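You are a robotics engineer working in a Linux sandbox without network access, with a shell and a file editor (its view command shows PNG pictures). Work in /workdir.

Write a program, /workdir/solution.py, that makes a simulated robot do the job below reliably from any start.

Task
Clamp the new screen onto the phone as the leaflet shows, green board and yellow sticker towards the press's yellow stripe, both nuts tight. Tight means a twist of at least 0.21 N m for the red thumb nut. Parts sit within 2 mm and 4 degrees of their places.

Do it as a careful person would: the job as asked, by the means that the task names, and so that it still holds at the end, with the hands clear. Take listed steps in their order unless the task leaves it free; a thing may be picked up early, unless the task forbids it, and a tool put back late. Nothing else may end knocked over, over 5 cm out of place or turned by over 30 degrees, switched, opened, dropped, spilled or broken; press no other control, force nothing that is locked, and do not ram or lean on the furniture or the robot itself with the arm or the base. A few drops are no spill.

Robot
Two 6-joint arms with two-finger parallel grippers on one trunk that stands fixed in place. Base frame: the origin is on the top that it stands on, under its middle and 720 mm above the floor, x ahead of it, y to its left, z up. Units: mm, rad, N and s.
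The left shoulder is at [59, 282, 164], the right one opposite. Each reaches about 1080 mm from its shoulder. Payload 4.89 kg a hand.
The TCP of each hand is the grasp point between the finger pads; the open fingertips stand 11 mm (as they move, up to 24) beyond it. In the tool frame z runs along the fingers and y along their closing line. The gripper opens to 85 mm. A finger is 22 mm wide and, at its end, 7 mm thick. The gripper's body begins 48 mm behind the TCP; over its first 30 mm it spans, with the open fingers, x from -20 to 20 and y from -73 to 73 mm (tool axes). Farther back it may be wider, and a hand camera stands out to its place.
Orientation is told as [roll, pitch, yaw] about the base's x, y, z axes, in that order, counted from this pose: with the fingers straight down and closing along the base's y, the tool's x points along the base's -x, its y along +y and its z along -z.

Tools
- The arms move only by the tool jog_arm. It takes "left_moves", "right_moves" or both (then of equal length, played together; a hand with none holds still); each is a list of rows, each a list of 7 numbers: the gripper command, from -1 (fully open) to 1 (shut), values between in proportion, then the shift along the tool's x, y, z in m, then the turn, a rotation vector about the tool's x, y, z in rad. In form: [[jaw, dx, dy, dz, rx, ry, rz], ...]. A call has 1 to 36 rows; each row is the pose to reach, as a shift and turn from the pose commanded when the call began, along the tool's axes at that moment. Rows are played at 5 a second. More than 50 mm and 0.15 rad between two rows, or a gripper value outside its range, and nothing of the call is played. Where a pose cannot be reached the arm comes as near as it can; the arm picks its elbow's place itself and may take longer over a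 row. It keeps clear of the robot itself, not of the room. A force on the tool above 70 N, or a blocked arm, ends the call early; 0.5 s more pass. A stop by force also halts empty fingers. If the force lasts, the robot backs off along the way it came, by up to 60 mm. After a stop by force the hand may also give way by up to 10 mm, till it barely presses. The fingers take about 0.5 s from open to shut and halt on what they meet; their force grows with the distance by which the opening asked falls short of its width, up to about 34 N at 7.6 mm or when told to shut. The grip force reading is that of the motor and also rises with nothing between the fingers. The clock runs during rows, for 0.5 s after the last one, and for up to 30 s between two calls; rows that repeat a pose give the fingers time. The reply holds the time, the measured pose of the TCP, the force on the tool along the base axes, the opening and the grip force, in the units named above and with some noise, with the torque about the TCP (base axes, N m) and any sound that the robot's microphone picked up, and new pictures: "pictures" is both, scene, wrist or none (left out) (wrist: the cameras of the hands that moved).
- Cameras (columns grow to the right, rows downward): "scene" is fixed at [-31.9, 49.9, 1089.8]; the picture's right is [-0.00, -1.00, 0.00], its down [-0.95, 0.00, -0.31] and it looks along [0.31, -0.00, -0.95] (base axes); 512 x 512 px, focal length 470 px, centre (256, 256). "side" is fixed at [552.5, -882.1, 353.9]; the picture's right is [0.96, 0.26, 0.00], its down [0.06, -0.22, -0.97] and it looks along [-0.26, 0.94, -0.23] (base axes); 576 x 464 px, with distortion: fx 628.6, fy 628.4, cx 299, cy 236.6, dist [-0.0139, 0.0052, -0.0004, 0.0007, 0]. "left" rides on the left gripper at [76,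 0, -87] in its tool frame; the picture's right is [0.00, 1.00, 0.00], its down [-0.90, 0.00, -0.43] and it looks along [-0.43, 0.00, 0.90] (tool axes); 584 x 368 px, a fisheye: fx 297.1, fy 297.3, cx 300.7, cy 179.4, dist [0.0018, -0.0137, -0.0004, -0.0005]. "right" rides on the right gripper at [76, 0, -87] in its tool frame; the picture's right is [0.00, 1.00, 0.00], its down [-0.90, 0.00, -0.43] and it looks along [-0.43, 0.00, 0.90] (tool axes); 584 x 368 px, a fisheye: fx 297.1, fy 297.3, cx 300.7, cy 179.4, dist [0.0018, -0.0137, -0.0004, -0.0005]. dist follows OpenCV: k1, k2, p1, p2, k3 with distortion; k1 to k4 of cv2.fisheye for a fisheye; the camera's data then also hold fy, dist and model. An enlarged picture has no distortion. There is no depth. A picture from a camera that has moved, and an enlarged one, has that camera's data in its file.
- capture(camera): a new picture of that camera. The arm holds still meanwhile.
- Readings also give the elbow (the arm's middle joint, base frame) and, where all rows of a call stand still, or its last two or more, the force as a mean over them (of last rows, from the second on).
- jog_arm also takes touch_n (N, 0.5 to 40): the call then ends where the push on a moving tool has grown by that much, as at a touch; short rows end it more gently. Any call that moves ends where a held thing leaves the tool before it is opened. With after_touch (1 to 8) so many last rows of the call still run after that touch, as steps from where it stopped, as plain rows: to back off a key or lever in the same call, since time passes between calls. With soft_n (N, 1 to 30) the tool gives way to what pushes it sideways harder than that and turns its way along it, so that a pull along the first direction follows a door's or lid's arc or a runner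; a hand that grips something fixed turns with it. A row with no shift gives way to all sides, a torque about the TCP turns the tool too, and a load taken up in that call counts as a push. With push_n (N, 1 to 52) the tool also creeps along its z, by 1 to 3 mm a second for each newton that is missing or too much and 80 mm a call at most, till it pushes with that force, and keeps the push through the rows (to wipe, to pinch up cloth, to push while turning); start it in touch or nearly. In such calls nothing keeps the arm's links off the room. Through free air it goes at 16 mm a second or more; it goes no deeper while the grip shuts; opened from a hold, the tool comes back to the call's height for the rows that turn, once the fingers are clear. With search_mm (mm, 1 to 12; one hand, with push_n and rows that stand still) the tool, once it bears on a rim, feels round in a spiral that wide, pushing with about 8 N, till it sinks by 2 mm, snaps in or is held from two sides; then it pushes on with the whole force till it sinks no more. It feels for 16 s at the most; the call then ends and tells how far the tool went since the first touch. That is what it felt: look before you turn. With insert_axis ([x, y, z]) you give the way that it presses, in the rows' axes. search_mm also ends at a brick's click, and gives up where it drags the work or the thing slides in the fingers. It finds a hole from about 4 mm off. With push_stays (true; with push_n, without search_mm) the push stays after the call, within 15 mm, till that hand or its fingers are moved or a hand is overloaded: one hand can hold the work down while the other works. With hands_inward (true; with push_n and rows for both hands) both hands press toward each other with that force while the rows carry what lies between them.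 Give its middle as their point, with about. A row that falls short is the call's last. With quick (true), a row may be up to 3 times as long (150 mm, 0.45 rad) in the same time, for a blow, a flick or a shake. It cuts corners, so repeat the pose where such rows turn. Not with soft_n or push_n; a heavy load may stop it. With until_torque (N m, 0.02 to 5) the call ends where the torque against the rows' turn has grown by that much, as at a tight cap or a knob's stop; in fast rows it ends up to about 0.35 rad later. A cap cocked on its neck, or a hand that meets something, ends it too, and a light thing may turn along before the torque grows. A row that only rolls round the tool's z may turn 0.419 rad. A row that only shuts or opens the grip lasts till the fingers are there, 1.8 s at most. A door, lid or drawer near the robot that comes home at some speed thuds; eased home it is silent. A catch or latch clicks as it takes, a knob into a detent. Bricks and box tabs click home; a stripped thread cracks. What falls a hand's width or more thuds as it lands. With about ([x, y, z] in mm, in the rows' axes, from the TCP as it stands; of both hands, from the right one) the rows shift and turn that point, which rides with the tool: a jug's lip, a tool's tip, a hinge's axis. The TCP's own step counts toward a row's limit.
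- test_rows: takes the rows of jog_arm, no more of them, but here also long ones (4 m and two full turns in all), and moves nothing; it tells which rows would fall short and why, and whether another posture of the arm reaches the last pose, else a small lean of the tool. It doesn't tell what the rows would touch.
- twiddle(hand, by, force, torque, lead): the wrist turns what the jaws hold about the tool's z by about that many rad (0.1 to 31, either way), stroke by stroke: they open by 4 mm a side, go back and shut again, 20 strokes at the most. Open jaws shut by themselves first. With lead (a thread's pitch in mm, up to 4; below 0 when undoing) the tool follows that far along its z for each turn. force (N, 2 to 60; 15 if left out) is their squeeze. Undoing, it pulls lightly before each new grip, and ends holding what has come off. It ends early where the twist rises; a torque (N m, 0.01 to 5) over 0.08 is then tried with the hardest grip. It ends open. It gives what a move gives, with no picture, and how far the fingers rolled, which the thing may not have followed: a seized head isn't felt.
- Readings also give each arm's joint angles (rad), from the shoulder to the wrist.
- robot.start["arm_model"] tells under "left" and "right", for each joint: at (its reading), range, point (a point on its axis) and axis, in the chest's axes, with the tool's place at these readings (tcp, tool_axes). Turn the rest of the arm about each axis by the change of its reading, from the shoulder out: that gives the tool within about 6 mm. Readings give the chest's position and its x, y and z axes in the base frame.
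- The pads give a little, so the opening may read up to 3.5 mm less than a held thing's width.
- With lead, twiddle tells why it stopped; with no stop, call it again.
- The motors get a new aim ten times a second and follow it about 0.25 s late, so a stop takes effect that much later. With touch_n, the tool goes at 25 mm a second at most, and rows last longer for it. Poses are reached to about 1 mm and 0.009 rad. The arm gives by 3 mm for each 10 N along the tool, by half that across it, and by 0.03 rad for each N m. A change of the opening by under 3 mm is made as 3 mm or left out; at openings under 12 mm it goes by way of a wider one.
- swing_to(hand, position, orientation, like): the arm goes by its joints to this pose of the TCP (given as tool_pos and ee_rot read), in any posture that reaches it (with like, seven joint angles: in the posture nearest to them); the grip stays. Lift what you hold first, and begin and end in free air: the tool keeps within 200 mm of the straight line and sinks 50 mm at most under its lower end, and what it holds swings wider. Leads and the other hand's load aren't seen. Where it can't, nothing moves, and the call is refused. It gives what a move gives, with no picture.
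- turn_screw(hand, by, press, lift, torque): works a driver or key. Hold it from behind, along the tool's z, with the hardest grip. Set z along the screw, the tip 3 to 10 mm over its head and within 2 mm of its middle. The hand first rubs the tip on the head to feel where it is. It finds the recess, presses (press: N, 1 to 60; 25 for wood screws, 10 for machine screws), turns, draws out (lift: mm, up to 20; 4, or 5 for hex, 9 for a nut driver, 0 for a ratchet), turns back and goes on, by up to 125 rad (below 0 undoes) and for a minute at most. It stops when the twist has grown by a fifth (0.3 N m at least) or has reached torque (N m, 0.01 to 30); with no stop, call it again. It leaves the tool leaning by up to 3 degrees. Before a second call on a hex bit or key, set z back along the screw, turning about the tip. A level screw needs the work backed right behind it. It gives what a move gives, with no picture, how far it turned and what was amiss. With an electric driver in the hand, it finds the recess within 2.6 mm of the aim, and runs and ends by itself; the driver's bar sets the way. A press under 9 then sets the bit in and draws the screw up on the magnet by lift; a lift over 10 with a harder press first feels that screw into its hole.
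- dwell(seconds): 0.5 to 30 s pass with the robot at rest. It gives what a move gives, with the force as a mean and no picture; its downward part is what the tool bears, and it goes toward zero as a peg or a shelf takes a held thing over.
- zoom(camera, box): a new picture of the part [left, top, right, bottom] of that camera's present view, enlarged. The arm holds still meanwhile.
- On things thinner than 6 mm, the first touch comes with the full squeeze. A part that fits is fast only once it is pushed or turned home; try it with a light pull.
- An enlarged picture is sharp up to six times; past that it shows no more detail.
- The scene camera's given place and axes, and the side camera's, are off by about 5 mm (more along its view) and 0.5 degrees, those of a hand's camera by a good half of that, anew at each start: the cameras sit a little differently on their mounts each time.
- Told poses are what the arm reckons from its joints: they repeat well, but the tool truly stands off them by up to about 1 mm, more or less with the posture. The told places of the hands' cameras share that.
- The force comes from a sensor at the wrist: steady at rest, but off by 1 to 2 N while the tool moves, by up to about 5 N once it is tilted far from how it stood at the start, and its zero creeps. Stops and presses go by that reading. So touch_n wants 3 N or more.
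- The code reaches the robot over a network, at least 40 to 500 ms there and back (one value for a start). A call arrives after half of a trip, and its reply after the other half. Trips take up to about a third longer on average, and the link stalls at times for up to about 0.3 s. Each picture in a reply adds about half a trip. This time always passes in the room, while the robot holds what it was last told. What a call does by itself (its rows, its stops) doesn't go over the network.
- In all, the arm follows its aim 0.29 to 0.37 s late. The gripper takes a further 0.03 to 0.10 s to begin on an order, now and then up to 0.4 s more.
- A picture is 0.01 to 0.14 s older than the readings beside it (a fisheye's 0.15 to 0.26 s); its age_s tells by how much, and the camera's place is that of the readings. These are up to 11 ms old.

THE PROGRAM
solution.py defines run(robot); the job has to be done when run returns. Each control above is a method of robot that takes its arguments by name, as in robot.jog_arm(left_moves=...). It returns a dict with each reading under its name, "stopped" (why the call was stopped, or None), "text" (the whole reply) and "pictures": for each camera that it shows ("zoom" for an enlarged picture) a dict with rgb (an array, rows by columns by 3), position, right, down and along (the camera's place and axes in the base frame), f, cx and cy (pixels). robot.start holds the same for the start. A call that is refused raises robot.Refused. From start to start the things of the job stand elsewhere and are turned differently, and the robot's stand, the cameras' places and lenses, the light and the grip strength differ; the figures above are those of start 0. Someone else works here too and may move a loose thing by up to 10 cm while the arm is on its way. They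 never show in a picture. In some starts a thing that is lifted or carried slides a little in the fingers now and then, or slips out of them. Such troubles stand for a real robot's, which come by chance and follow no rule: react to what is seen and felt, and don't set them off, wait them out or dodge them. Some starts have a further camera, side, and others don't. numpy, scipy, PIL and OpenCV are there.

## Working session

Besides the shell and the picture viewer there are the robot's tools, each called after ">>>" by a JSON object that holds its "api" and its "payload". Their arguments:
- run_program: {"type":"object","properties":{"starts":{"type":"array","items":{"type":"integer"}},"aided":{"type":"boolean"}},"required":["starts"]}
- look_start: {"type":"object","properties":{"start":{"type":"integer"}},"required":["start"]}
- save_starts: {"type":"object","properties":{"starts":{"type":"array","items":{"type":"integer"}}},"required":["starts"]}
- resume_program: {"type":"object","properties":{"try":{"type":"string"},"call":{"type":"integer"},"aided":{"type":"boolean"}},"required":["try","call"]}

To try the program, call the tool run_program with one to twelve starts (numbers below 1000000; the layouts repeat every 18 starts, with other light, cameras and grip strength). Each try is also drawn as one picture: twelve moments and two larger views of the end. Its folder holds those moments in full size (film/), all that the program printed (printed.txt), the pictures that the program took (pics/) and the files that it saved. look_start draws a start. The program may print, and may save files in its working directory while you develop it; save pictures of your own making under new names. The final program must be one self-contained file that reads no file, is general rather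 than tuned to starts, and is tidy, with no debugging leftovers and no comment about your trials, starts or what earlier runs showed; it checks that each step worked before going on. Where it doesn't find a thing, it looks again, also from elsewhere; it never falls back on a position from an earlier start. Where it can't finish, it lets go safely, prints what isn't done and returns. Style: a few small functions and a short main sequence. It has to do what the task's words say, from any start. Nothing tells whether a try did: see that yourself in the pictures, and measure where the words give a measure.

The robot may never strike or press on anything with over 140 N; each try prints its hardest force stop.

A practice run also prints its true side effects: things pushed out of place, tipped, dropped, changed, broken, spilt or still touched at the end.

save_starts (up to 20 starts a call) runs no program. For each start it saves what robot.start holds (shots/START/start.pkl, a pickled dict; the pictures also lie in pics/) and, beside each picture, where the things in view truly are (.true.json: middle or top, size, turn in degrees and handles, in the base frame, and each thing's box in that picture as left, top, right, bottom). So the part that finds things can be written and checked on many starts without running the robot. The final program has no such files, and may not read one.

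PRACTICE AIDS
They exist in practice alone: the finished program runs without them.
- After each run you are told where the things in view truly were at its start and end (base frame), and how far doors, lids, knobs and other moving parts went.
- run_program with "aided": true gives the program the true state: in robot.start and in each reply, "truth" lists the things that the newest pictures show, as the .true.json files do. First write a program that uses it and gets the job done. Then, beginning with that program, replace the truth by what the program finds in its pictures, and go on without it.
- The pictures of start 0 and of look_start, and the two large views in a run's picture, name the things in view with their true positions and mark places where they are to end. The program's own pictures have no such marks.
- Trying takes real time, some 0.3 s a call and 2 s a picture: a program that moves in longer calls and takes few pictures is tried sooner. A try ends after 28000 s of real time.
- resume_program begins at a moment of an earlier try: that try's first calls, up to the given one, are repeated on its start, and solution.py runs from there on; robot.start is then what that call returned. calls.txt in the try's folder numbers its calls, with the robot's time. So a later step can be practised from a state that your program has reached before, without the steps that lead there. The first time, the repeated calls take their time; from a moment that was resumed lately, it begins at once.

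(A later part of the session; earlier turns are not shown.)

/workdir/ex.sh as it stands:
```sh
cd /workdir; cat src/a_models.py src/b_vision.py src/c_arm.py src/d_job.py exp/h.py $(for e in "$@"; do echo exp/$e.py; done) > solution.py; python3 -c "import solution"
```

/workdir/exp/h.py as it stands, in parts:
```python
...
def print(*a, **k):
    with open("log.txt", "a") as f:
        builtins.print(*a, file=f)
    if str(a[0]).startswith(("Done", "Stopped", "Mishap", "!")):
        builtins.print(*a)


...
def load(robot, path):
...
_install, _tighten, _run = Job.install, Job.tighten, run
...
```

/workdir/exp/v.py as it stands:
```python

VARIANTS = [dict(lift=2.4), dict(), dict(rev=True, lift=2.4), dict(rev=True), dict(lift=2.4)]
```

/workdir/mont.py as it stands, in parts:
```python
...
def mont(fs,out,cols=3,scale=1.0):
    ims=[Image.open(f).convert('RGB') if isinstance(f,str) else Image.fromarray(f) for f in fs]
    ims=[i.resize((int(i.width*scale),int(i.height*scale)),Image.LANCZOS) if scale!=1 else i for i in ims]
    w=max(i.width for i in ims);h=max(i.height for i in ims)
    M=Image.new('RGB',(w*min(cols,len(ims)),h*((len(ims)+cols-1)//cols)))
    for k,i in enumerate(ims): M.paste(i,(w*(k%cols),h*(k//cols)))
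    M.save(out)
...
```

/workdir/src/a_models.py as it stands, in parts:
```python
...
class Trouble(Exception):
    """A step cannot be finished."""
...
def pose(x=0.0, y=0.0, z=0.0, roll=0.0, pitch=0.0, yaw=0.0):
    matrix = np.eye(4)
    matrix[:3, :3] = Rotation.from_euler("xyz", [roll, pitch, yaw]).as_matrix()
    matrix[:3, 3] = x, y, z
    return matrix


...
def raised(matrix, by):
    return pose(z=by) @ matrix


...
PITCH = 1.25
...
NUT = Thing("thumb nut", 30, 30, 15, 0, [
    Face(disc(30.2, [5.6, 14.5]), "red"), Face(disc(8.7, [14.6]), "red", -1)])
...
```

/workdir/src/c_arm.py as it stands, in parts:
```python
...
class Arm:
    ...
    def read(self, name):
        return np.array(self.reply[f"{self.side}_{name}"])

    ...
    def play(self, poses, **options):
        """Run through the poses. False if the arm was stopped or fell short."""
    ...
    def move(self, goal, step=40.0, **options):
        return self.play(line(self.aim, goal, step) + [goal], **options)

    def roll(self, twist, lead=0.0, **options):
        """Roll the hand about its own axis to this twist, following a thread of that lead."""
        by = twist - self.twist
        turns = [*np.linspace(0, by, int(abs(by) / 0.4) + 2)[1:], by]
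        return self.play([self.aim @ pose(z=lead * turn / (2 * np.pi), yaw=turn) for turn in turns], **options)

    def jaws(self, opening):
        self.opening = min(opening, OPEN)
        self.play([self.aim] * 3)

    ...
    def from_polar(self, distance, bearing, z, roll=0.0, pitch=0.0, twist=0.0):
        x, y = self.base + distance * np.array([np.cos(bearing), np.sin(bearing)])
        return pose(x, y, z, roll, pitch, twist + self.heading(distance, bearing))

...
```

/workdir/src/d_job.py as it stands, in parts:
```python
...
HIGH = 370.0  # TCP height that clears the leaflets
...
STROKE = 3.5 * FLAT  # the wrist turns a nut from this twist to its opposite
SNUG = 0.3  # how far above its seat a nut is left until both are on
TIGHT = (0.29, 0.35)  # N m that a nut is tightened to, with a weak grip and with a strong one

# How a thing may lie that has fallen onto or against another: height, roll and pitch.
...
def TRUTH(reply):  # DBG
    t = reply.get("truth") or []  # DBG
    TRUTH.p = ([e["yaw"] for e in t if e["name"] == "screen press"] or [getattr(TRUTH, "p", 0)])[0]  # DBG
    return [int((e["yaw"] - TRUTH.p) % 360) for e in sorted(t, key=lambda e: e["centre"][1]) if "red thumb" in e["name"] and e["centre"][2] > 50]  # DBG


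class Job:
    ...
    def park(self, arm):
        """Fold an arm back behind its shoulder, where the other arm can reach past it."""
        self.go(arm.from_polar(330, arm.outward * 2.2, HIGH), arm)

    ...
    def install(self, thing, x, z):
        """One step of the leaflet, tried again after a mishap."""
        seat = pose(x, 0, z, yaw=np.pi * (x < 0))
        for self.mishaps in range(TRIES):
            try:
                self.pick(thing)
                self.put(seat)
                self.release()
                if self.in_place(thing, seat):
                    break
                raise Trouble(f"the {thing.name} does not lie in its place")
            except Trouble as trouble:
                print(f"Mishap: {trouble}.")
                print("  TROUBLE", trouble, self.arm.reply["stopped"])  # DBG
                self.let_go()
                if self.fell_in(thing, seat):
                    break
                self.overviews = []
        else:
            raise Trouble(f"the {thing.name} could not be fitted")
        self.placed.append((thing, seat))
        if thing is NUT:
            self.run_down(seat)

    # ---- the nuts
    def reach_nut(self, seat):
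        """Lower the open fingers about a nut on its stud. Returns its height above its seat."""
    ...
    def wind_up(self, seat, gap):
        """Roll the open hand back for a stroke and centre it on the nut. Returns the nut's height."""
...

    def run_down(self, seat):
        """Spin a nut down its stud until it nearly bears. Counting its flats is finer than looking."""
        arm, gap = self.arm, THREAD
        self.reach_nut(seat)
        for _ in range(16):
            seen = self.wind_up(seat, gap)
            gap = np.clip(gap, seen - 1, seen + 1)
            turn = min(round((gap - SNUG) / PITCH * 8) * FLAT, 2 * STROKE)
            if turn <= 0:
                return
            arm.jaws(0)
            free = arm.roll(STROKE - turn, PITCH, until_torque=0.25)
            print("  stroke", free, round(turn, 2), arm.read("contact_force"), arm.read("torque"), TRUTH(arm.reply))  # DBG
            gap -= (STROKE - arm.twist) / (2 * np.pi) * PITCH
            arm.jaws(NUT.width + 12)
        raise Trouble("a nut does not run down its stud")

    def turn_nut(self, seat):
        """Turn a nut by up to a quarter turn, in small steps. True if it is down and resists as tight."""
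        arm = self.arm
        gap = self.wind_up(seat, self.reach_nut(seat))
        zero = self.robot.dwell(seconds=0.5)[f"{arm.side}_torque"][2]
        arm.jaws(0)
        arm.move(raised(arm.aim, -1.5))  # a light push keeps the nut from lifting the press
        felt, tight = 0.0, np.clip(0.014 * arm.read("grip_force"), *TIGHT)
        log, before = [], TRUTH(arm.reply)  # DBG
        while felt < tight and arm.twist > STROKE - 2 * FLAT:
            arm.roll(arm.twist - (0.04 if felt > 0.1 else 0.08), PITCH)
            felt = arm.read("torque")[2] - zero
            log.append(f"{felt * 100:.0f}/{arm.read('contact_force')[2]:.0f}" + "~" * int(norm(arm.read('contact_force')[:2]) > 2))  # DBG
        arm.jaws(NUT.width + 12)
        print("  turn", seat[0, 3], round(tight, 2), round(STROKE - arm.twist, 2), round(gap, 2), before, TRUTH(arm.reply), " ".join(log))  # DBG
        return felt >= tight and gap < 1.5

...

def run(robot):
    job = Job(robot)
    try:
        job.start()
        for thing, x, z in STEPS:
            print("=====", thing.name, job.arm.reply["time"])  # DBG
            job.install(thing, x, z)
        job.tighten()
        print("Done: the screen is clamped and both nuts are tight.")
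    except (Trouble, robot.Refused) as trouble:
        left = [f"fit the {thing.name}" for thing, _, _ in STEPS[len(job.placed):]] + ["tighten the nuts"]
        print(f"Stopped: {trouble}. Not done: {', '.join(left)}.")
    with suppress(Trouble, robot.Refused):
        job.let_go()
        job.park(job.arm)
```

>>> {"api": "resume_program", "payload": {"try": "041_start4", "call": 445, "aided": true}}

```text
start 4: the program ran to its end; ended at 2070 s after 616 calls; force stops 0; side effects: none; picture: runs/049_start4/film.png
truly, at the start (base frame, mm): red press pad middle [75.0, 137.0, 3.0], turned -51.0 degrees; white phone body middle [367.0, 285.0, 4.0], turned -67.0 degrees; new phone screen middle [423.0, -19.0, 10.0], turned -89.0 degrees; blue press pad middle [107.0, -113.0, 3.0], turned -86.0 degrees; gold pressure bar middle [342.0, 161.0, 5.0], turned 178.0 degrees; white collar middle [371.0, 92.0, 5.0], turned 42.0 degrees; white collar middle [319.0, 73.0, 5.0], turned 157.0 degrees; red thumb nut middle [414.0, -214.0, 8.0], turned 76.0 degrees; red thumb nut middle [353.0, -158.0, 8.0], turned 17.0 degrees; screen press leaflet middle [575.0, -16.0, 133.0], turned -93.0 degrees; screen rest middle [423.0, -19.0, 4.0], turned -89.0 degrees; black thumb nut middle [373.0, -330.0, 8.0], turned -90.0 degrees; small white monitor middle [455.0, -435.0, 43.0], turned -90.0 degrees; black thumb nut middle [315.0, -330.0, 8.0], turned -90.0 degrees
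truly, at the end (base frame, mm): red press pad middle [216.0, 7.0, 19.0], turned -87.0 degrees; white phone body middle [215.0, 6.0, 26.0], turned -87.0 degrees; new phone screen middle [215.0, 7.0, 30.0], turned -87.0 degrees; blue press pad middle [216.0, 7.0, 35.0], turned -87.0 degrees; gold pressure bar middle [216.0, 7.0, 43.0], turned 93.0 degrees; white collar middle [220.0, -79.0, 52.0], turned 69.0 degrees; white collar middle [211.0, 93.0, 53.0], turned -36.0 degrees; red thumb nut middle [220.0, -79.0, 64.0], turned 20.0 degrees; red thumb nut middle [211.0, 93.0, 65.0], turned -2.0 degrees
Done
```

```bash
cd /workdir; grep -E "VAR|turn|RAMP|Done|Stop|state|heard|SIDE|STACK|STOP" $(ls -d runs/*_start4 | tail -1)/log.txt | grep -v "KEY.*asked" | cut -c1-400
```

```text
state /workdir/runs/041_start4/state_9.pkl 445
RAMP 0  -> [148, 328]
RAMP 0  -> [90, 328]
RAMP 0  -> [42, 328]
  turn 1 4.28 0.85 [42, 328] [42, 83] 3 3 3 3 3 2 4 5 4 5 3 6 5 4 4 4 4 5 6 7 3 6 5 6 4 6 4 5 7 10 13 18 17 21 21 21 25 26 30 31 37
  turn 1 0.41 -0.28 [42, 83] [42, 80] 17 14 -3 39
SIDE 574
STACK [('pad', [16.0, 22.0], 0, -90.0), ('body', [22.0, 30.0], 0, -90.0), ('screen', [28.0, 32.0], 0, -90.0), ('pad', [32.0, 41.0], 1, -90.0), ('bar', [37.0, 52.0], 1, 90.0), ('collar', [51.0, 61.0], 1, -156.0), ('collar', [47.0, 57.0], 1, -39.0), ('nut', [61.0, 76.0], 0, -48.0), ('nut', [56.0, 71.0], 0, -10.0), ('press', [0.0, 75.0], 0, -90.0)]
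RAMP 1 -22/1 -24/2 -21/4 -20/6 -> [42, 131]
  turn 1 1.21 -0.16 [42, 131] [42, 79] 8 10 10 17 15 6 19 18 22 27 27 33 34 32 29 40
  turn 0 5.04 3.95 [42, 79] [115, 80] 7 4 5 6 8 9 6 6 7 9 8 6 9 8 7 9 10 6 11 12 12 10 9 11 11 10 8 10 7 12 6 13 5 8 11 9 12 12 8 7 8 9
  turn 0 5.04 2.97 [115, 80] [204, 118] 6! 6 8 8 4 -4 5 9 11 8! 9 8 4 11 11 9 6! 11 7 4! 7 4! 7 6 8 9 8 8 7 5! 8 6 6 8 9 9 9 8 8! 6 13 6
  turn 0 5.05 2.12 [204, 118] [279, 131] 6 8 8 6 7 7 7 8 11 11 11 10 10 10 10 16 8 11 11 12 9 10 11 8 11 14 12 9 12 15 16 14 15 15 15 7 17 14 15 16! 12 16 13 15 18
  turn 0 3.05 0.99 [279, 131] [107, 131] 18 17 17 13 16 12 18 17 20 16 19 16 17 18 12 23 22 17 25 21 21 23 16 20 19 20 20 22 27 22 25 26 22 23 16 28 20 29 16 24 30 29 17 17 25 20 17 19 30 28 12 19 29 49
  turn 1 0.34 0.13 [107, 131] [107, 131] 5 -3 54
  turn 0 0.5 0.37 [107, 131] [107, 131] 30 20 18 12 -2 62
SIDE 904
SIDE 911
STACK [('pad', [16.0, 22.0], 0, -90.0), ('body', [22.0, 30.0], 0, -90.0), ('screen', [28.0, 32.0], 0, -90.0), ('pad', [32.0, 38.0], 0, -91.0), ('bar', [38.0, 48.0], 0, 89.0), ('collar', [48.0, 57.0], 0, 66.0), ('collar', [48.0, 57.0], 0, -39.0), ('nut', [57.0, 72.0], 0, 17.0), ('nut', [57.0, 72.0], 0, 41.0), ('press', [0.0, 75.0], 0, -90.0)]
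RAMP 1  -> [107, 132]
RAMP 1  -> [108, 133]
RAMP 1  -> [140, 86]
  turn 0 0.59 0.78 [140, 86] [108, 86] 0 -1 -1 2 54
  turn 0 0.44 0.56 [108, 86] [108, 86] 21 19 14 0 77
SIDE 1008
STACK [('pad', [16.0, 22.0], 0, -87.0), ('body', [22.0, 30.0], 0, -87.0), ('screen', [28.0, 32.0], 0, -86.0), ('pad', [32.0, 38.0], 0, -87.0), ('bar', [38.0, 48.0], 0, 93.0), ('collar', [48.0, 57.0], 0, 70.0), ('collar', [48.0, 57.0], 0, -35.0), ('nut', [57.0, 72.0], 0, 21.0), ('nut', [58.0, 73.0], 0, -1.0), ('press', [0.0, 75.0], 0, -87.0)]
RAMP 0 -5/1 -4/3 -2/5 -4/7 -> [159, 85]
  turn 0 1.25 0.61 [159, 85] [107, 85] 2 2 4 2 2 2 2 20 13 -3 71
Done
```

```bash
cd /workdir && ls runs/049_start4/pics/*zoom.png | sed 's#.*/##' | sort -n | tr '\n' ' '; python3 - <<'E'
import json,glob,mont
fs=[f for f in sorted(glob.glob('runs/049_start4/pics/*zoom.png'),key=lambda f:int(f.split('/')[-1].split('_')[0])) if abs(json.load(open(f[:-4]+'.json'))['along'][2])<0.6]
print(fs); mont.mont(fs,'v/a.png',2,1.1)
E
```

```text
504_zoom.png 505_zoom.png 508_zoom.png 521_zoom.png 522_zoom.png 526_zoom.png 539_zoom.png 540_zoom.png 543_zoom.png 556_zoom.png 557_zoom.png 560_zoom.png 612_zoom.png 613_zoom.png 616_zoom.png 631_zoom.png 638_zoom.png 639_zoom.png 642_zoom.png 658_zoom.png 659_zoom.png 662_zoom.png 689_zoom.png 690_zoom.png 693_zoom.png 745_zoom.png 746_zoom.png 749_zoom.png 801_zoom.png 802_zoom.png 805_zoom.png 860_zoom.png 861_zoom.png 864_zoom.png 928_zoom.png 929_zoom.png 932_zoom.png 947_zoom.png 948_zoom.png 951_zoom.png 967_zoom.png 974_zoom.png 981_zoom.png 982_zoom.png 985_zoom.png 997_zoom.png 999_zoom.png 1000_zoom.png 1003_zoom.png 1015_zoom.png 1016_zoom.png 1019_zoom.png 1033_zoom.png 1034_zoom.png 1037_zoom.png 1052_zoom.png 1053_zoom.png 1056_zoom.png 1073_zoom.png 1080_zoom.png 1081_zoom.png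 1084_zoom.png 1101_zoom.png 1102_zoom.png 1105_zoom.png ['runs/049_start4/pics/631_zoom.png', 'runs/049_start4/pics/967_zoom.png', 'runs/049_start4/pics/974_zoom.png', 'runs/049_start4/pics/1073_zoom.png']
```

View /workdir/v/a.png

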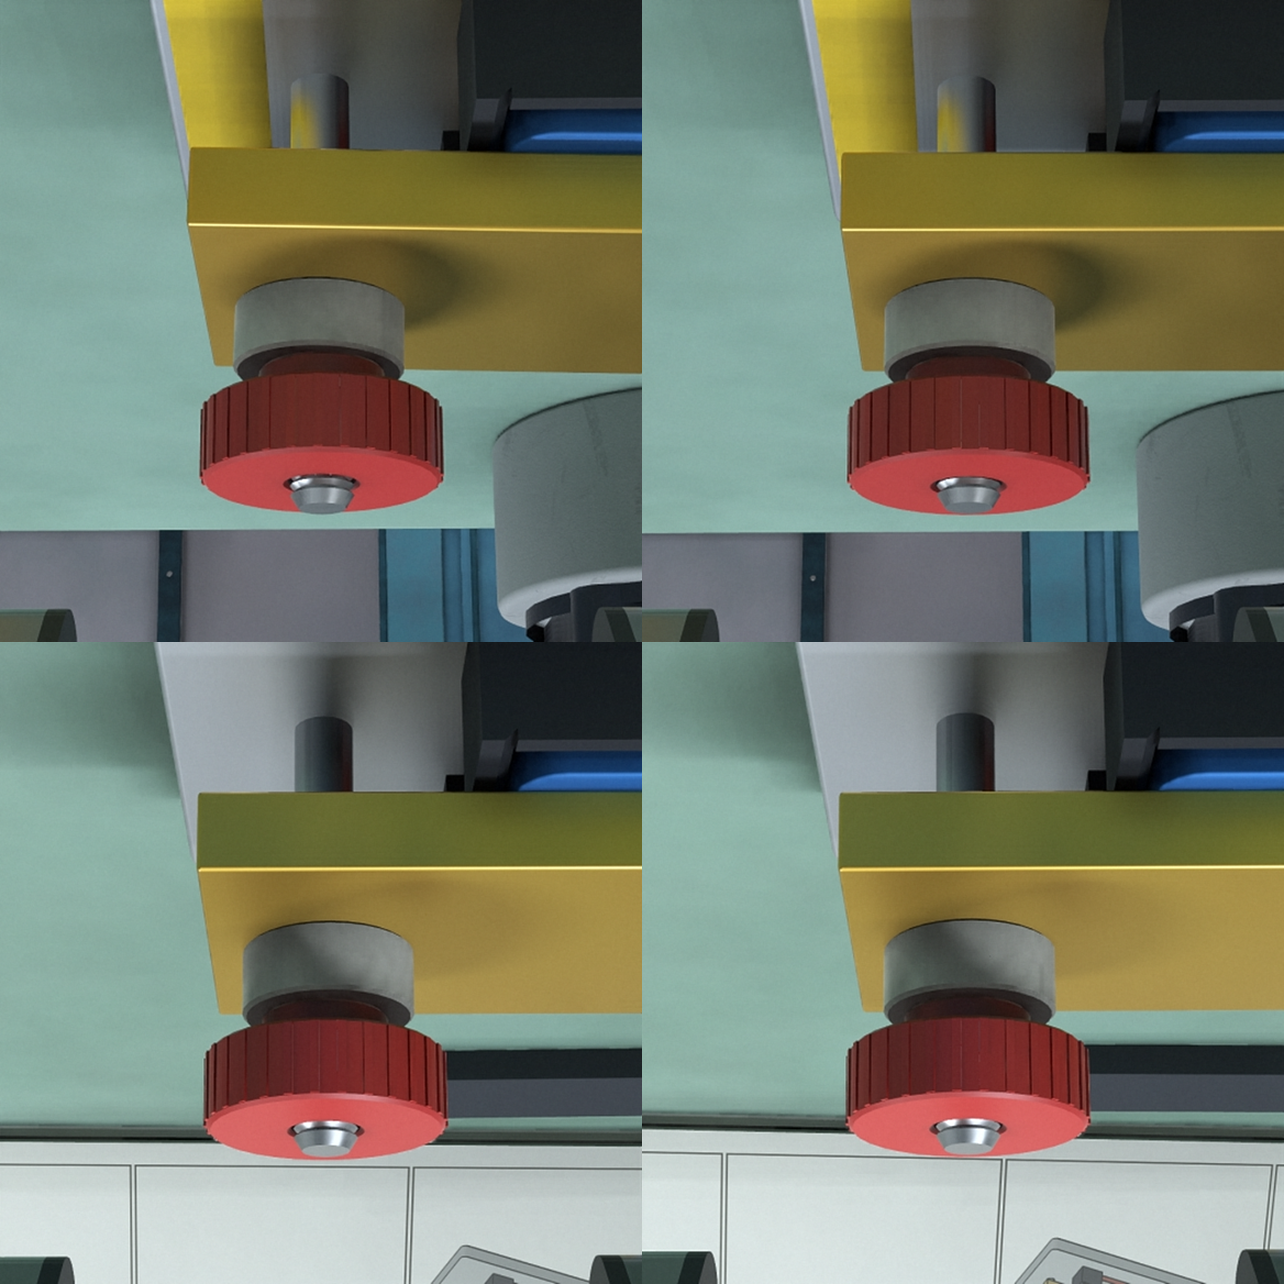

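```bash
cd /workdir && cp -r src src_old49 && python3 - <<'E'
import re
p='src/d_job.py'; s=open(p).read()
a=s.index('    def turn_nut(self, seat):'); b=s.index('def run(robot):')
s=s[:a]+'''    def twist_nut(self, rest, torque, most):
        """Roll the gripped nut in small steps, by so much at most. True once it resists with this torque.

        A torque below zero is one that undoes. rest is a reply taken with the fingers open.
        """
        arm, way = self.arm, np.sign(torque)
        force, (*_, zero) = (np.array(rest[f"{arm.side}_{name}"]) for name in ("contact_force", "torque"))
        end = np.clip(arm.twist - way * most, -2.95, 2.95)
        log = []  # DBG
        while (felt := way * (arm.read("torque")[2] - zero)) < abs(torque):
            turn = -way * (0.1 if way > 0 and felt < 0.15 else 0.04)
            if way * (arm.twist + turn - end) < 0:
                print("   twist", torque, "no", " ".join(log), TRUTH(arm.reply))  # DBG
                return False
            shift = 0.08 * (arm.read("contact_force") - force - [0, 0, 3]).clip(-4, 4)  # no pull, no side force
            arm.play([pose(*shift) @ arm.aim @ pose(z=PITCH * turn / (2 * np.pi), yaw=turn)] * 2)
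            log.append(f"{(arm.read('torque')[2] - zero) * 100:.0f}" + "~" * int(norm(arm.read('contact_force') - force - [0, 0, 3]) > 6))  # DBG
        print("   twist", torque, "yes", " ".join(log), TRUTH(arm.reply))  # DBG
        return True

    def turn_nut(self, seat):
        """Tighten a nut by up to half a turn. True if it is down and resists both ways, as under load."""
        arm = self.arm
        gap = self.wind_up(seat, self.reach_nut(seat))
        rest = self.robot.dwell(seconds=0.5)
        print("  turn", seat[0, 3], round(gap, 2), TRUTH(rest))  # DBG
        arm.jaws(0)
        arm.move(raised(arm.aim, -1.5))
        tight = self.twist_nut(rest, TIGHT, np.pi)
        if tight:
            tight = self.twist_nut(rest, -HOLDING, 0.4)
            tight &= self.twist_nut(rest, TIGHT, 0.9)
        arm.jaws(NUT.width + 12)
        return tight and gap < 1.5

    def tighten(self):
        """Bring the nuts up by turns until neither gives any more."""
        firm = 0
        for _, seat in self.placed[:-3:-1] * 10:
            firm = firm + 1 if self.turn_nut(seat) else 0
            if firm == 3:
                return
        raise Trouble("the nuts did not get tight")


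'''+s[b:]
s=s.replace('''SNUG = 0.3  # how far above its seat a nut is left until both are on
TIGHT = (0.29, 0.35)  # N m that a nut is tightened to, with a weak grip and with a strong one
''','''SNUG = (0.8, 0.3)  # how far above their seats the first nut and the second are left until both are on
TIGHT = 0.35  # N m that a nut is tightened to
HOLDING = 0.2  # N m that a tight nut withstands the other way
''')
s=s.replace("self.run_down(seat)\n","self.run_down(seat, SNUG[x < 0])\n").replace("def run_down(self, seat):","def run_down(self, seat, snug):").replace("(gap - SNUG)","(gap - snug)")
s=s.replace('if e["name"] == "screen press"]','if e["name"] == "gold pressure bar"]')
s=s.replace("arm.from_polar(330, arm.outward * 2.2, HIGH)","arm.from_polar(540, arm.outward * 2.5, HIGH)")
open(p,'w').write(s)
E
cat > exp/t5.py <<'E'


def dang(a, b):
    return (a - b + 180) % 360 - 180


def back(job, seat, by, ramp=False):
    arm = job.arm
    job.wind_up(seat, job.reach_nut(seat))
    arm.roll(STROKE - by)
    k = int(seat[0, 3] > 0); y0 = TRUTH(arm.reply)[k]; z0 = job.robot.dwell(seconds=0.5)[f"{arm.side}_torque"][2]
    arm.jaws(0); arm.move(raised(arm.aim, -1.5)); out = []
    for _ in range(25 * ramp):
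        arm.roll(arm.twist + 0.03); y = TRUTH(arm.reply)[k]
        out.append(f"{(arm.read('torque')[2] - z0) * 100:.0f}/{dang(y, y0)}")
        if abs(dang(y, y0)) > 5: break
    arm.roll(STROKE, PITCH)
    arm.jaws(42)
    print("RAMP", k, " ".join(out[-6:]), "->", TRUTH(arm.reply))


def tighten(job):
    seats = [s for _, s in job.placed[:-3:-1]]
    if LIFT: back(job, seats[1], LIFT)
    for n in range(CYCLES):
        print("VAR", n)
        try:
            _tighten(job)
        except Trouble as t:
            print("Stopped", t); return
        back(job, seats[1], 4.6, True); back(job, seats[0], 2.2, True)


Job.tighten = tighten
E
printf '\nLIFT, CYCLES = 2.4, 4\n' > exp/v.py; bash ex.sh t5 v
cat > tl.py <<'E'
import sys,glob
for d in sorted(glob.glob(f'/workdir/runs/{sys.argv[1]}*')):
    print('##',d.split('/')[-1],end='')
    for l in open(d+'/log.txt'):
        l=l.rstrip()
        if l.startswith('  turn'): w=l.split(); print('\n',' ',w[1][0] if w[1][0]=='-' else '+',w[2],''.join(w[3:]),end='')
        elif l.startswith('   twist'):
            w=l.split(); st=w[3:-2]; n=int(sys.argv[2]) if len(sys.argv)>2 else 7
            print(' |'+('' if w[2]=='yes' else 'NO'),(f'({len(st)},{sum("~" in x for x in st)}~) ' if len(st)>n else '')+' '.join(st[-n:]),''.join(w[-2:]) if float(w[1])>0 or w[2]=='no' else '',end='')
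        elif l.startswith(('VAR','RAMP','Done','Stopped')) or 'heard' in l: print('\n'+l[:150],end='')
    print()
E
```

```text
(no output)
```

>>> {"api": "resume_program", "payload": {"try": "041_start15", "call": 400, "aided": true}}

```text
start 15: the program ran to its end; ended at 2020 s after 837 calls; force stops 0; side effects: none; picture: runs/050_start15/film.png
truly, at the start (base frame, mm): red press pad middle [210.0, 303.0, 3.0], turned -73.0 degrees; white phone body middle [381.0, 252.0, 4.0], turned -22.0 degrees; new phone screen middle [419.0, -8.0, 10.0], turned -96.0 degrees; blue press pad middle [147.0, -187.0, 3.0], turned 90.0 degrees; gold pressure bar middle [325.0, 61.0, 5.0], turned -91.0 degrees; white collar middle [136.0, 71.0, 5.0], turned -17.0 degrees; white collar middle [403.0, -213.0, 5.0], turned 106.0 degrees; red thumb nut middle [405.0, 100.0, 8.0], turned 127.0 degrees; red thumb nut middle [327.0, -115.0, 8.0], turned 65.0 degrees; screen press leaflet middle [574.0, 10.0, 133.0], turned -90.0 degrees; black thumb nut middle [373.0, -330.0, 8.0], turned -90.0 degrees; small white monitor middle [455.0, -435.0, 43.0], turned -90.0 degrees; black thumb nut middle [315.0, -330.0, 8.0], turned -90.0 degrees; monitor rest middle [455.0, -435.0, 9.0], turned -90.0 degrees; short orange spacer middle [380.0, -407.0, 10.0], turned -90.0 degrees; gold board clamp middle [255.0, -330.0, 4.0], turned -90.0 degrees
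truly, at the end (base frame, mm): blue press pad middle [222.0, 4.0, 35.0], turned 93.0 degrees; gold pressure bar middle [222.0, 4.0, 43.0], turned -86.0 degrees; white collar middle [227.0, -82.0, 52.0], turned 164.0 degrees; white collar middle [216.0, 90.0, 53.0], turned -178.0 degrees; red thumb nut middle [227.0, -82.0, 64.0], turned -118.0 degrees; red thumb nut middle [217.0, 90.0, 65.0], turned -60.0 degrees
Done
```

```bash
cd /workdir; python3 tl.py 050
```

```text
## 050_start15
RAMP 1  -> [178, 217]
VAR 0
   - 0.65 [178,217] | (35,0~) 31 20 23 25 30 27 38 [7,216] | -19 -27  | 36 [5,216]
   + 0.98 [5,216] |NO (31,0~) 7 8 9 10 10 2 2 [21,39]
   - 0.13 [49,39] | (9,4~) 25 15 7 5~ 18~ 13~ 37~ [13,47] | -1 -2 -3 -3 -36  | 37 [13,48]
   + 0.41 [13,48] | (13,0~) 3 7 5 5 8 5 48 [23,346] |NO (10,0~) -6 -6 -8 -6 -3 -8 -1 [26,8] | 3 3 7 35 [27,346]
   - 0.08 [27,346] | (24,11~) 17 3 -4 34~ 33 33~ 35 [319,20] | 0 1 -5 -22  | 40 [319,20]
   + 0.49 [319,20] | (13,0~) 24 21 17 10 7 12 42 [317,20] | -14 -28  | 43 [317,20]
   - 0.06 [317,20] | 38 [317,21] | -1 7 -38~  | 45 [317,20]
RAMP 1 -10/2 -9/2 -1/2 0/2 3/2 -12/2 -> [316, 21]
RAMP 0 7/2 5/2 -21/2 -32/2 -47/3 -40/3 -> [319, 22]
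VAR 1
   - -0.12 [319,22] | 33 37 [319,22] | -4 -7 -3 -1 -2 -35  | 37 [319,22]
   + 0.63 [319,22] | (12,0~) 22 19 17 8 4 21 41 [319,22] | -36  | 45 [319,22]
   - 0.02 [319,22] | 36 [319,22] | -10 -8 4 10 -27  | 42 [319,22]
RAMP 1 -15/1 -4/1 -9/1 -12/1 -8/1 -5/1 -> [320, 23]
RAMP 0 -13/2 -12/2 -9/2 -7/2 1/2 2/2 -> [322, 24]
VAR 2
   - 0.23 [322,24] | 35 [322,23] | -11 -4 2 4 3 -30  | 45 [322,23]
   + 0.54 [322,23] | (9,0~) 25 20 19 13 10 1 36 [322,23] | -33  | 40 [322,23]
   - 0.16 [322,23] | (12,0~) 17 16 17 14 8 -9 54 [322,23] | -16 -42  | 45 [322,23]
RAMP 1 -14/2 -15/2 -14/2 -14/2 -9/2 -9/2 -> [322, 24]
RAMP 0 -13/2 -16/2 -4/2 -10/3 -11/3 2/3 -> [325, 25]
VAR 3
   - 0.1 [325,25] | 24 11 16 14 6 -3 41 [325,25] | -3 -23  | 43 [325,25]
   + 0.74 [325,25] | (9,0~) 23 20 17 14 8 18 38 [325,25] | -38  | 47 [325,25]
   - 0.06 [325,25] | (8,0~) 23 20 13 14 5 30 43 [325,25] | -15 -25  | 46 [325,25]
RAMP 1 -20/1 -14/1 -14/1 -14/1 -11/1 -3/1 -> [325, 26]
RAMP 0 -24/3 -17/3 -18/4 -5/4 -14/4 -12/4 -> [328, 26]
Done
```

```bash
cd /workdir && sed -n '/^===== phone/,/^===== blue/p' runs/041_start4/log.txt | grep -v KEY | cut -c1-170; echo; sed -n '/^===== pressure/,/^===== collar/p' runs/041_start7/log.txt | grep -vE "KEY|seated|  press" | cut -c1-200
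```

```text
===== phone body 229.9
saved 1 at call 78
  sighting [368.00 282.00 0.00 | 0.00 0.00 115.00] 0.55
  plan left 3 0
  hover left [('[368.03 285.28 0.23 | 0.01 0.38 113.07]', 0.95), ('[368.03 285.28 0.22 | 0.01 0.38 113.07]', 0.95)]
  low [368.78 285.34 0.48 | 0.03 0.06 113.22] 0.98
  grip [0.30 0.28 -21.22 | -0.20 0.18 -179.91] 58.0 34.2 [0.4 0.1 0. ]
  in hand [0.46 0.14 -21.74 | -0.14 0.06 -179.90] 0.99 58.0 
  press [-0.86 -0.93 -0.10 | -0.04 -0.01 0.01] 0.81
  in hand [0.49 0.13 -21.79 | -0.07 0.10 -179.93] 0.87 58.0 
  in hand [0.47 0.14 -21.75 | -0.06 0.08 -179.92] 0.79 58.0 
  press [0.04 -0.05 -0.38 | -0.01 0.03 -0.04] 0.87
  in hand [0.50 0.13 -21.78 | -0.05 0.11 -179.92] 0.88 58.0 
  down True [-0.37 -0.20 0.09 | -0.09 0.08 -0.14] [0.9 0.5 2.8] [ 0.06  0.14 -0.01]
  press [0.09 -0.34 -0.05 | -0.02 -0.01 0.01] 0.88
  seated [-0.32 -0.27 -0.01 | -0.09 0.13 -0.09] 0.89
===== screen 323.4
saved 2 at call 111
  sighting [424.00 -16.00 0.00 | 0.00 0.00 90.00] 0.9
  plan left 19 0
  hover left [('[423.85 -19.04 6.98 | -0.24 0.09 91.24]', 0.8), ('[423.85 -19.04 6.98 | -0.25 0.09 91.24]', 0.8)]
  low [423.62 -19.17 7.52 | 0.02 0.00 91.27] 0.84
  grip [0.20 -0.31 -18.98 | -0.20 0.12 179.96] 58.0 33.5 [0.9 0.6 2.7]
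  in hand [0.18 0.13 -19.20 | -0.17 0.13 179.97] 0.85 58.0 
  press [0.15 -0.01 -0.19 | -0.05 -0.00 -0.04] 0.81
  in hand [0.12 0.15 -19.08 | -0.17 0.09 179.98] 0.88 58.0 
  in hand [0.17 0.14 -19.13 | -0.17 0.08 179.98] 0.69 58.0 multi
  press [-0.32 0.15 -0.34 | -0.03 0.01 -0.07] 0.89
  in hand [0.41 0.73 -17.09 | -0.17 2.94 -179.30] 0.61 58.0 multi
  down False [-0.12 -0.68 4.35 | -0.26 2.82 0.53] [0.8 0.2 1.3] [-0.01  0.07  0.01]
  in hand [0.18 0.15 -19.09 | -0.17 0.08 -180.00] 0.66 58.0 multi
  press [-0.31 0.46 -0.21 | -0.03 0.04 -0.03] 0.86
  in hand [0.42 0.71 -17.12 | -0.12 2.89 -179.32] 0.61 58.0 multi
  down False [-0.39 -0.66 4.10 | -0.49 2.85 0.57] [0.9 0.4 1.9] [-0.05  0.08  0.  ]
  in hand [0.19 0.15 -19.10 | -0.14 0.07 -179.98] 0.65 58.0 multi
  press [-0.45 0.38 -0.38 | -0.03 0.05 -0.02] 0.85
  in hand [0.44 0.66 -17.08 | -0.18 3.07 -179.38] 0.59 58.0 multi
  down False [0.20 -0.57 4.41 | -0.38 3.08 0.51] [ 1.3 -0.5  1.9] [0.01 0.11 0.  ]
  in hand [0.21 0.17 -19.12 | -0.17 0.08 -179.97] 0.66 58.0 multi
  press [-0.27 0.18 -0.29 | -0.03 0.05 -0.09] 0.84
  in hand [0.47 0.57 -17.19 | -0.30 2.97 -179.48] 0.61 58.0 multi
  down False [-0.85 -0.76 3.90 | -0.10 2.80 0.61] [0.9 0.9 1.3] [-0.03  0.13  0.  ]
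  in hand [0.20 0.17 -19.12 | -0.23 0.08 -179.96] 0.66 58.0 multi
  press [-0.15 0.27 -0.30 | -0.03 0.06 -0.09] 0.85
  in hand [0.21 0.17 -19.14 | -0.15 0.13 -179.96] 0.62 58.0 multi
  down False [-0.35 0.80 2.56 | -0.41 0.07 0.06] [2.1 0.2 1.4] [-0.03  0.14  0.  ]
  press [-0.36 0.33 -0.16 | -0.01 -0.00 -0.06] 0.89
  seated [0.16 0.48 1.46 | 0.71 -0.18 0.08] 0.72
===== blue pad 417.5

===== pressure bar 345.2
saved 4 at call 143
  sighting [360.00 -18.00 0.00 | 0.00 0.00 90.00] 0.94
  plan right 25 -30
  hover right [('[360.64 -39.52 -0.96 | 0.01 -0.22 90.31]', 0.67), ('[360.64 -39.51 -0.96 | 0.01 -0.23 90.31]', 0.67)]
  plan right 3 0
  hover right [('[360.76 -38.00 -1.29 | -0.01 -0.16 90.32]', 0.63), ('[360.74 -33.69 -1.32 | -0.01 -0.19 90.32]', 0.63)]
  low [360.74 -40.10 -0.96 | -0.01 -0.25 90.30] 0.62
Mishap: the fingers met something beside the pressure bar.
  TROUBLE the fingers met something beside the pressure bar stopped in row 6 (right hand): the force on the tool changed by as much as was asked; the commanded pose now lies on the row's line, as far 
  sighting [358.00 -20.00 0.00 | 0.00 0.00 90.00] 0.94
  plan right 28 -30
  hover right [('[360.77 -19.86 -0.36 | -0.00 -0.22 90.30]', 0.93), ('[360.77 -19.86 -0.36 | -0.00 -0.21 90.30]', 0.93), ('[360.86 -19.84 -0.51 | -0.72 -0.30 90.31]', 0.93)]
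  low [360.44 -19.47 -0.39 | -0.01 -0.23 90.38] 1.0
  hook [-0.04 0.01 0.70 | 0.17 -0.11 0.13] [-0.2 -0.3  0.2]
  pulled [-0.01 -130.29 0.60 | 0.17 -0.11 0.13] [0.1 1.  0.7]
Mishap: the fingers met something beside the pressure bar.
  TROUBLE the fingers met something beside the pressure bar None
  sighting [362.00 -144.00 0.00 | 0.00 0.00 90.00] 0.76
  plan right 16 15
  hover right [('[362.09 -143.57 -0.44 | 0.05 -0.42 90.37]', 0.91), ('[362.09 -143.59 -0.45 | 0.03 -0.45 90.37]', 0.91), ('[362.00 -143.60 -0.42 | 0.76 -0.45 90.37]', 0.91)]
  low [362.23 -143.00 -0.55 | -0.05 -0.47 90.33] 1.0
  grip [-14.84 -0.18 -22.86 | 0.06 -0.12 -0.08] 49.9 22.4 [-0.4 -1.2  0. ]
  in hand [-14.35 0.09 -22.95 | 0.05 0.19 -0.10] 1.0 49.9 
  in hand [-14.25 0.08 -22.87 | 0.01 0.34 -0.10] 1.0 49.9 
  in hand [-14.07 0.10 -22.91 | -0.03 0.38 -0.11] 0.97 49.9 
  in hand [-14.08 0.11 -22.71 | -0.03 0.47 -0.12] 0.89 49.9 
  down True [-0.00 0.13 -0.31 | 0.08 0.07 -0.11] [ 0.  -1.  -0.3] [0.19 0.   0.01]
===== collar 544.2
```

```bash
cd /workdir && wc -l src/*.py && cat build.sh ex.sh && cat src/a_models.py
```

```text
  107 src/a_models.py
  189 src/b_vision.py
  137 src/c_arm.py
  629 src/d_job.py
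 1062 total
cd /workdir; cat src/a_models.py src/b_vision.py src/c_arm.py src/d_job.py > solution.py; python3 -c "import solution"
cd /workdir; cat src/a_models.py src/b_vision.py src/c_arm.py src/d_job.py exp/h.py $(for e in "$@"; do echo exp/$e.py; done) > solution.py; python3 -c "import solution"
"""Clamp a new screen onto a phone in the screen press, in the leaflet's order.

Poses are 4x4 matrices in mm. A hand's frame sits at its TCP, with z up, y along the
closing line and x pointing away from its camera. A thing's frame sits in the middle of
its underside, with x toward the end that belongs at the press's yellow stripe.
"""
from collections import namedtuple
from contextlib import suppress
from copy import copy

import cv2
import numpy as np
from numpy.linalg import inv, norm
from scipy.ndimage import gaussian_filter, map_coordinates
from scipy.optimize import least_squares
from scipy.spatial.transform import Rotation


class Trouble(Exception):
    """A step cannot be finished."""


# ---------------------------------------------------------------- poses

def pose(x=0.0, y=0.0, z=0.0, roll=0.0, pitch=0.0, yaw=0.0):
    matrix = np.eye(4)
    matrix[:3, :3] = Rotation.from_euler("xyz", [roll, pitch, yaw]).as_matrix()
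    matrix[:3, 3] = x, y, z
    return matrix


def numbers(matrix):
    """The arguments of pose() that give this matrix."""
    return np.r_[matrix[:3, 3], Rotation.from_matrix(matrix[:3, :3]).as_euler("xyz")]


def moved(matrix, points):
    return points @ matrix[:3, :3].T + matrix[:3, 3]


def raised(matrix, by):
    return pose(z=by) @ matrix


def tilt(matrix):
    return np.arccos(min(matrix[2, 2], 1.0))


def wrap(angle):
    return (angle + np.pi) % (2 * np.pi) - np.pi


# ---------------------------------------------------------------- the things of the job

Face = namedtuple("Face", "points colour sign", defaults=[1])  # convex; sign -1 is a hole
Thing = namedtuple("Thing", "name length width height ways faces")  # ways 0 is round


def slab(length, width, radius, levels, x=0.0, y=0.0):
    """Corner points of a rounded rectangle, or a disc, at each of the given heights."""
    angles = (np.arange(32) + 0.5) * np.pi / 16
    rim = np.c_[np.cos(angles), np.sin(angles)]
    rim = np.unique(radius * rim + np.sign(rim) * (np.array([length, width]) / 2 - radius), axis=0)
    return np.array([[x + u, y + v, z] for z in levels for u, v in rim])


def disc(diameter, levels, x=0.0):
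    return slab(diameter, diameter, diameter / 2, levels, x)


def brackets():
    """The eight chamfered walls that hold the stack at its corners."""
    end = np.r_[slab(4, 21, 0, [16, 34.4], 66.6, 23.1), slab(2.4, 21, 0, [36], 67.4, 23.1)]
    side = np.r_[slab(21, 4, 0, [16, 34.4], 58.1, 31.6), slab(21, 2.4, 0, [36], 58.1, 32.4)]
    return [Face(wall * [u, v, 1], "dark") for wall in (end, side) for u in (1, -1) for v in (1, -1)]


STUDS = (86.0, -86.0)
STUD_TOP = 75.0
THREAD = 7.5  # how far above its seat a nut meets the thread
PITCH = 1.25
BRACKET_TOP = 36.0
PLATE = Thing("press", 214, 92, 16, 1, [
    Face(slab(213.2, 91.2, 5, [15.7]), "pale"),
    Face(slab(11.8, 79.8, 0, [16], 99.1), "yellow")])
EMPTY_PRESS = PLATE._replace(faces=PLATE.faces + brackets())
RED_PAD = Thing("red pad", 128, 58, 6, 2, [Face(slab(128, 58, 6, [0.5, 5.7]), "red")])
BLUE_PAD = Thing("blue pad", 128, 58, 6, 2, [Face(slab(128, 58, 6, [0.5, 5.7]), "blue")])
PHONE = Thing("phone body", 128, 58, 8, 1, [
    Face(slab(128, 58, 6, [7.9]), "pale"),
    Face(slab(66, 46, 2, [6.1], -8), "dark"),
    Face(slab(30, 50, 2, [6.1], 45), "green"),
    Face(slab(12, 8, 0, [6.1], -51), "orange")])
SCREEN = Thing("screen", 128, 58, 4, 1, [
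    Face(slab(127.9, 57.9, 6, [3.8]), "dark"),
    Face(slab(14.2, 30.2, 2, [4], 54.1), "yellow")])
BAR = Thing("pressure bar", 202, 50, 10, 2, [Face(slab(202, 50, 0, [9.8]), "yellow")] + [
    Face(disc(9.6, [9.8], x), "yellow", -1) for x in STUDS])
COLLAR = Thing("collar", 22, 22, 9, 0, [
    Face(disc(22.1, [0.5, 8.5]), "white"), Face(disc(9, [8.5]), "white", -1)])
NUT = Thing("thumb nut", 30, 30, 15, 0, [
    Face(disc(30.2, [5.6, 14.5]), "red"), Face(disc(8.7, [14.6]), "red", -1)])

# The leaflet's steps: each part, and its seat along the press and above the bench.
STEPS = [(RED_PAD, 0, 16), (PHONE, 0, 22), (SCREEN, 0, 28), (BLUE_PAD, 0, 32), (BAR, 0, 38),
         *[(COLLAR, x, 48) for x in STUDS], *[(NUT, x, 57) for x in STUDS]]
```

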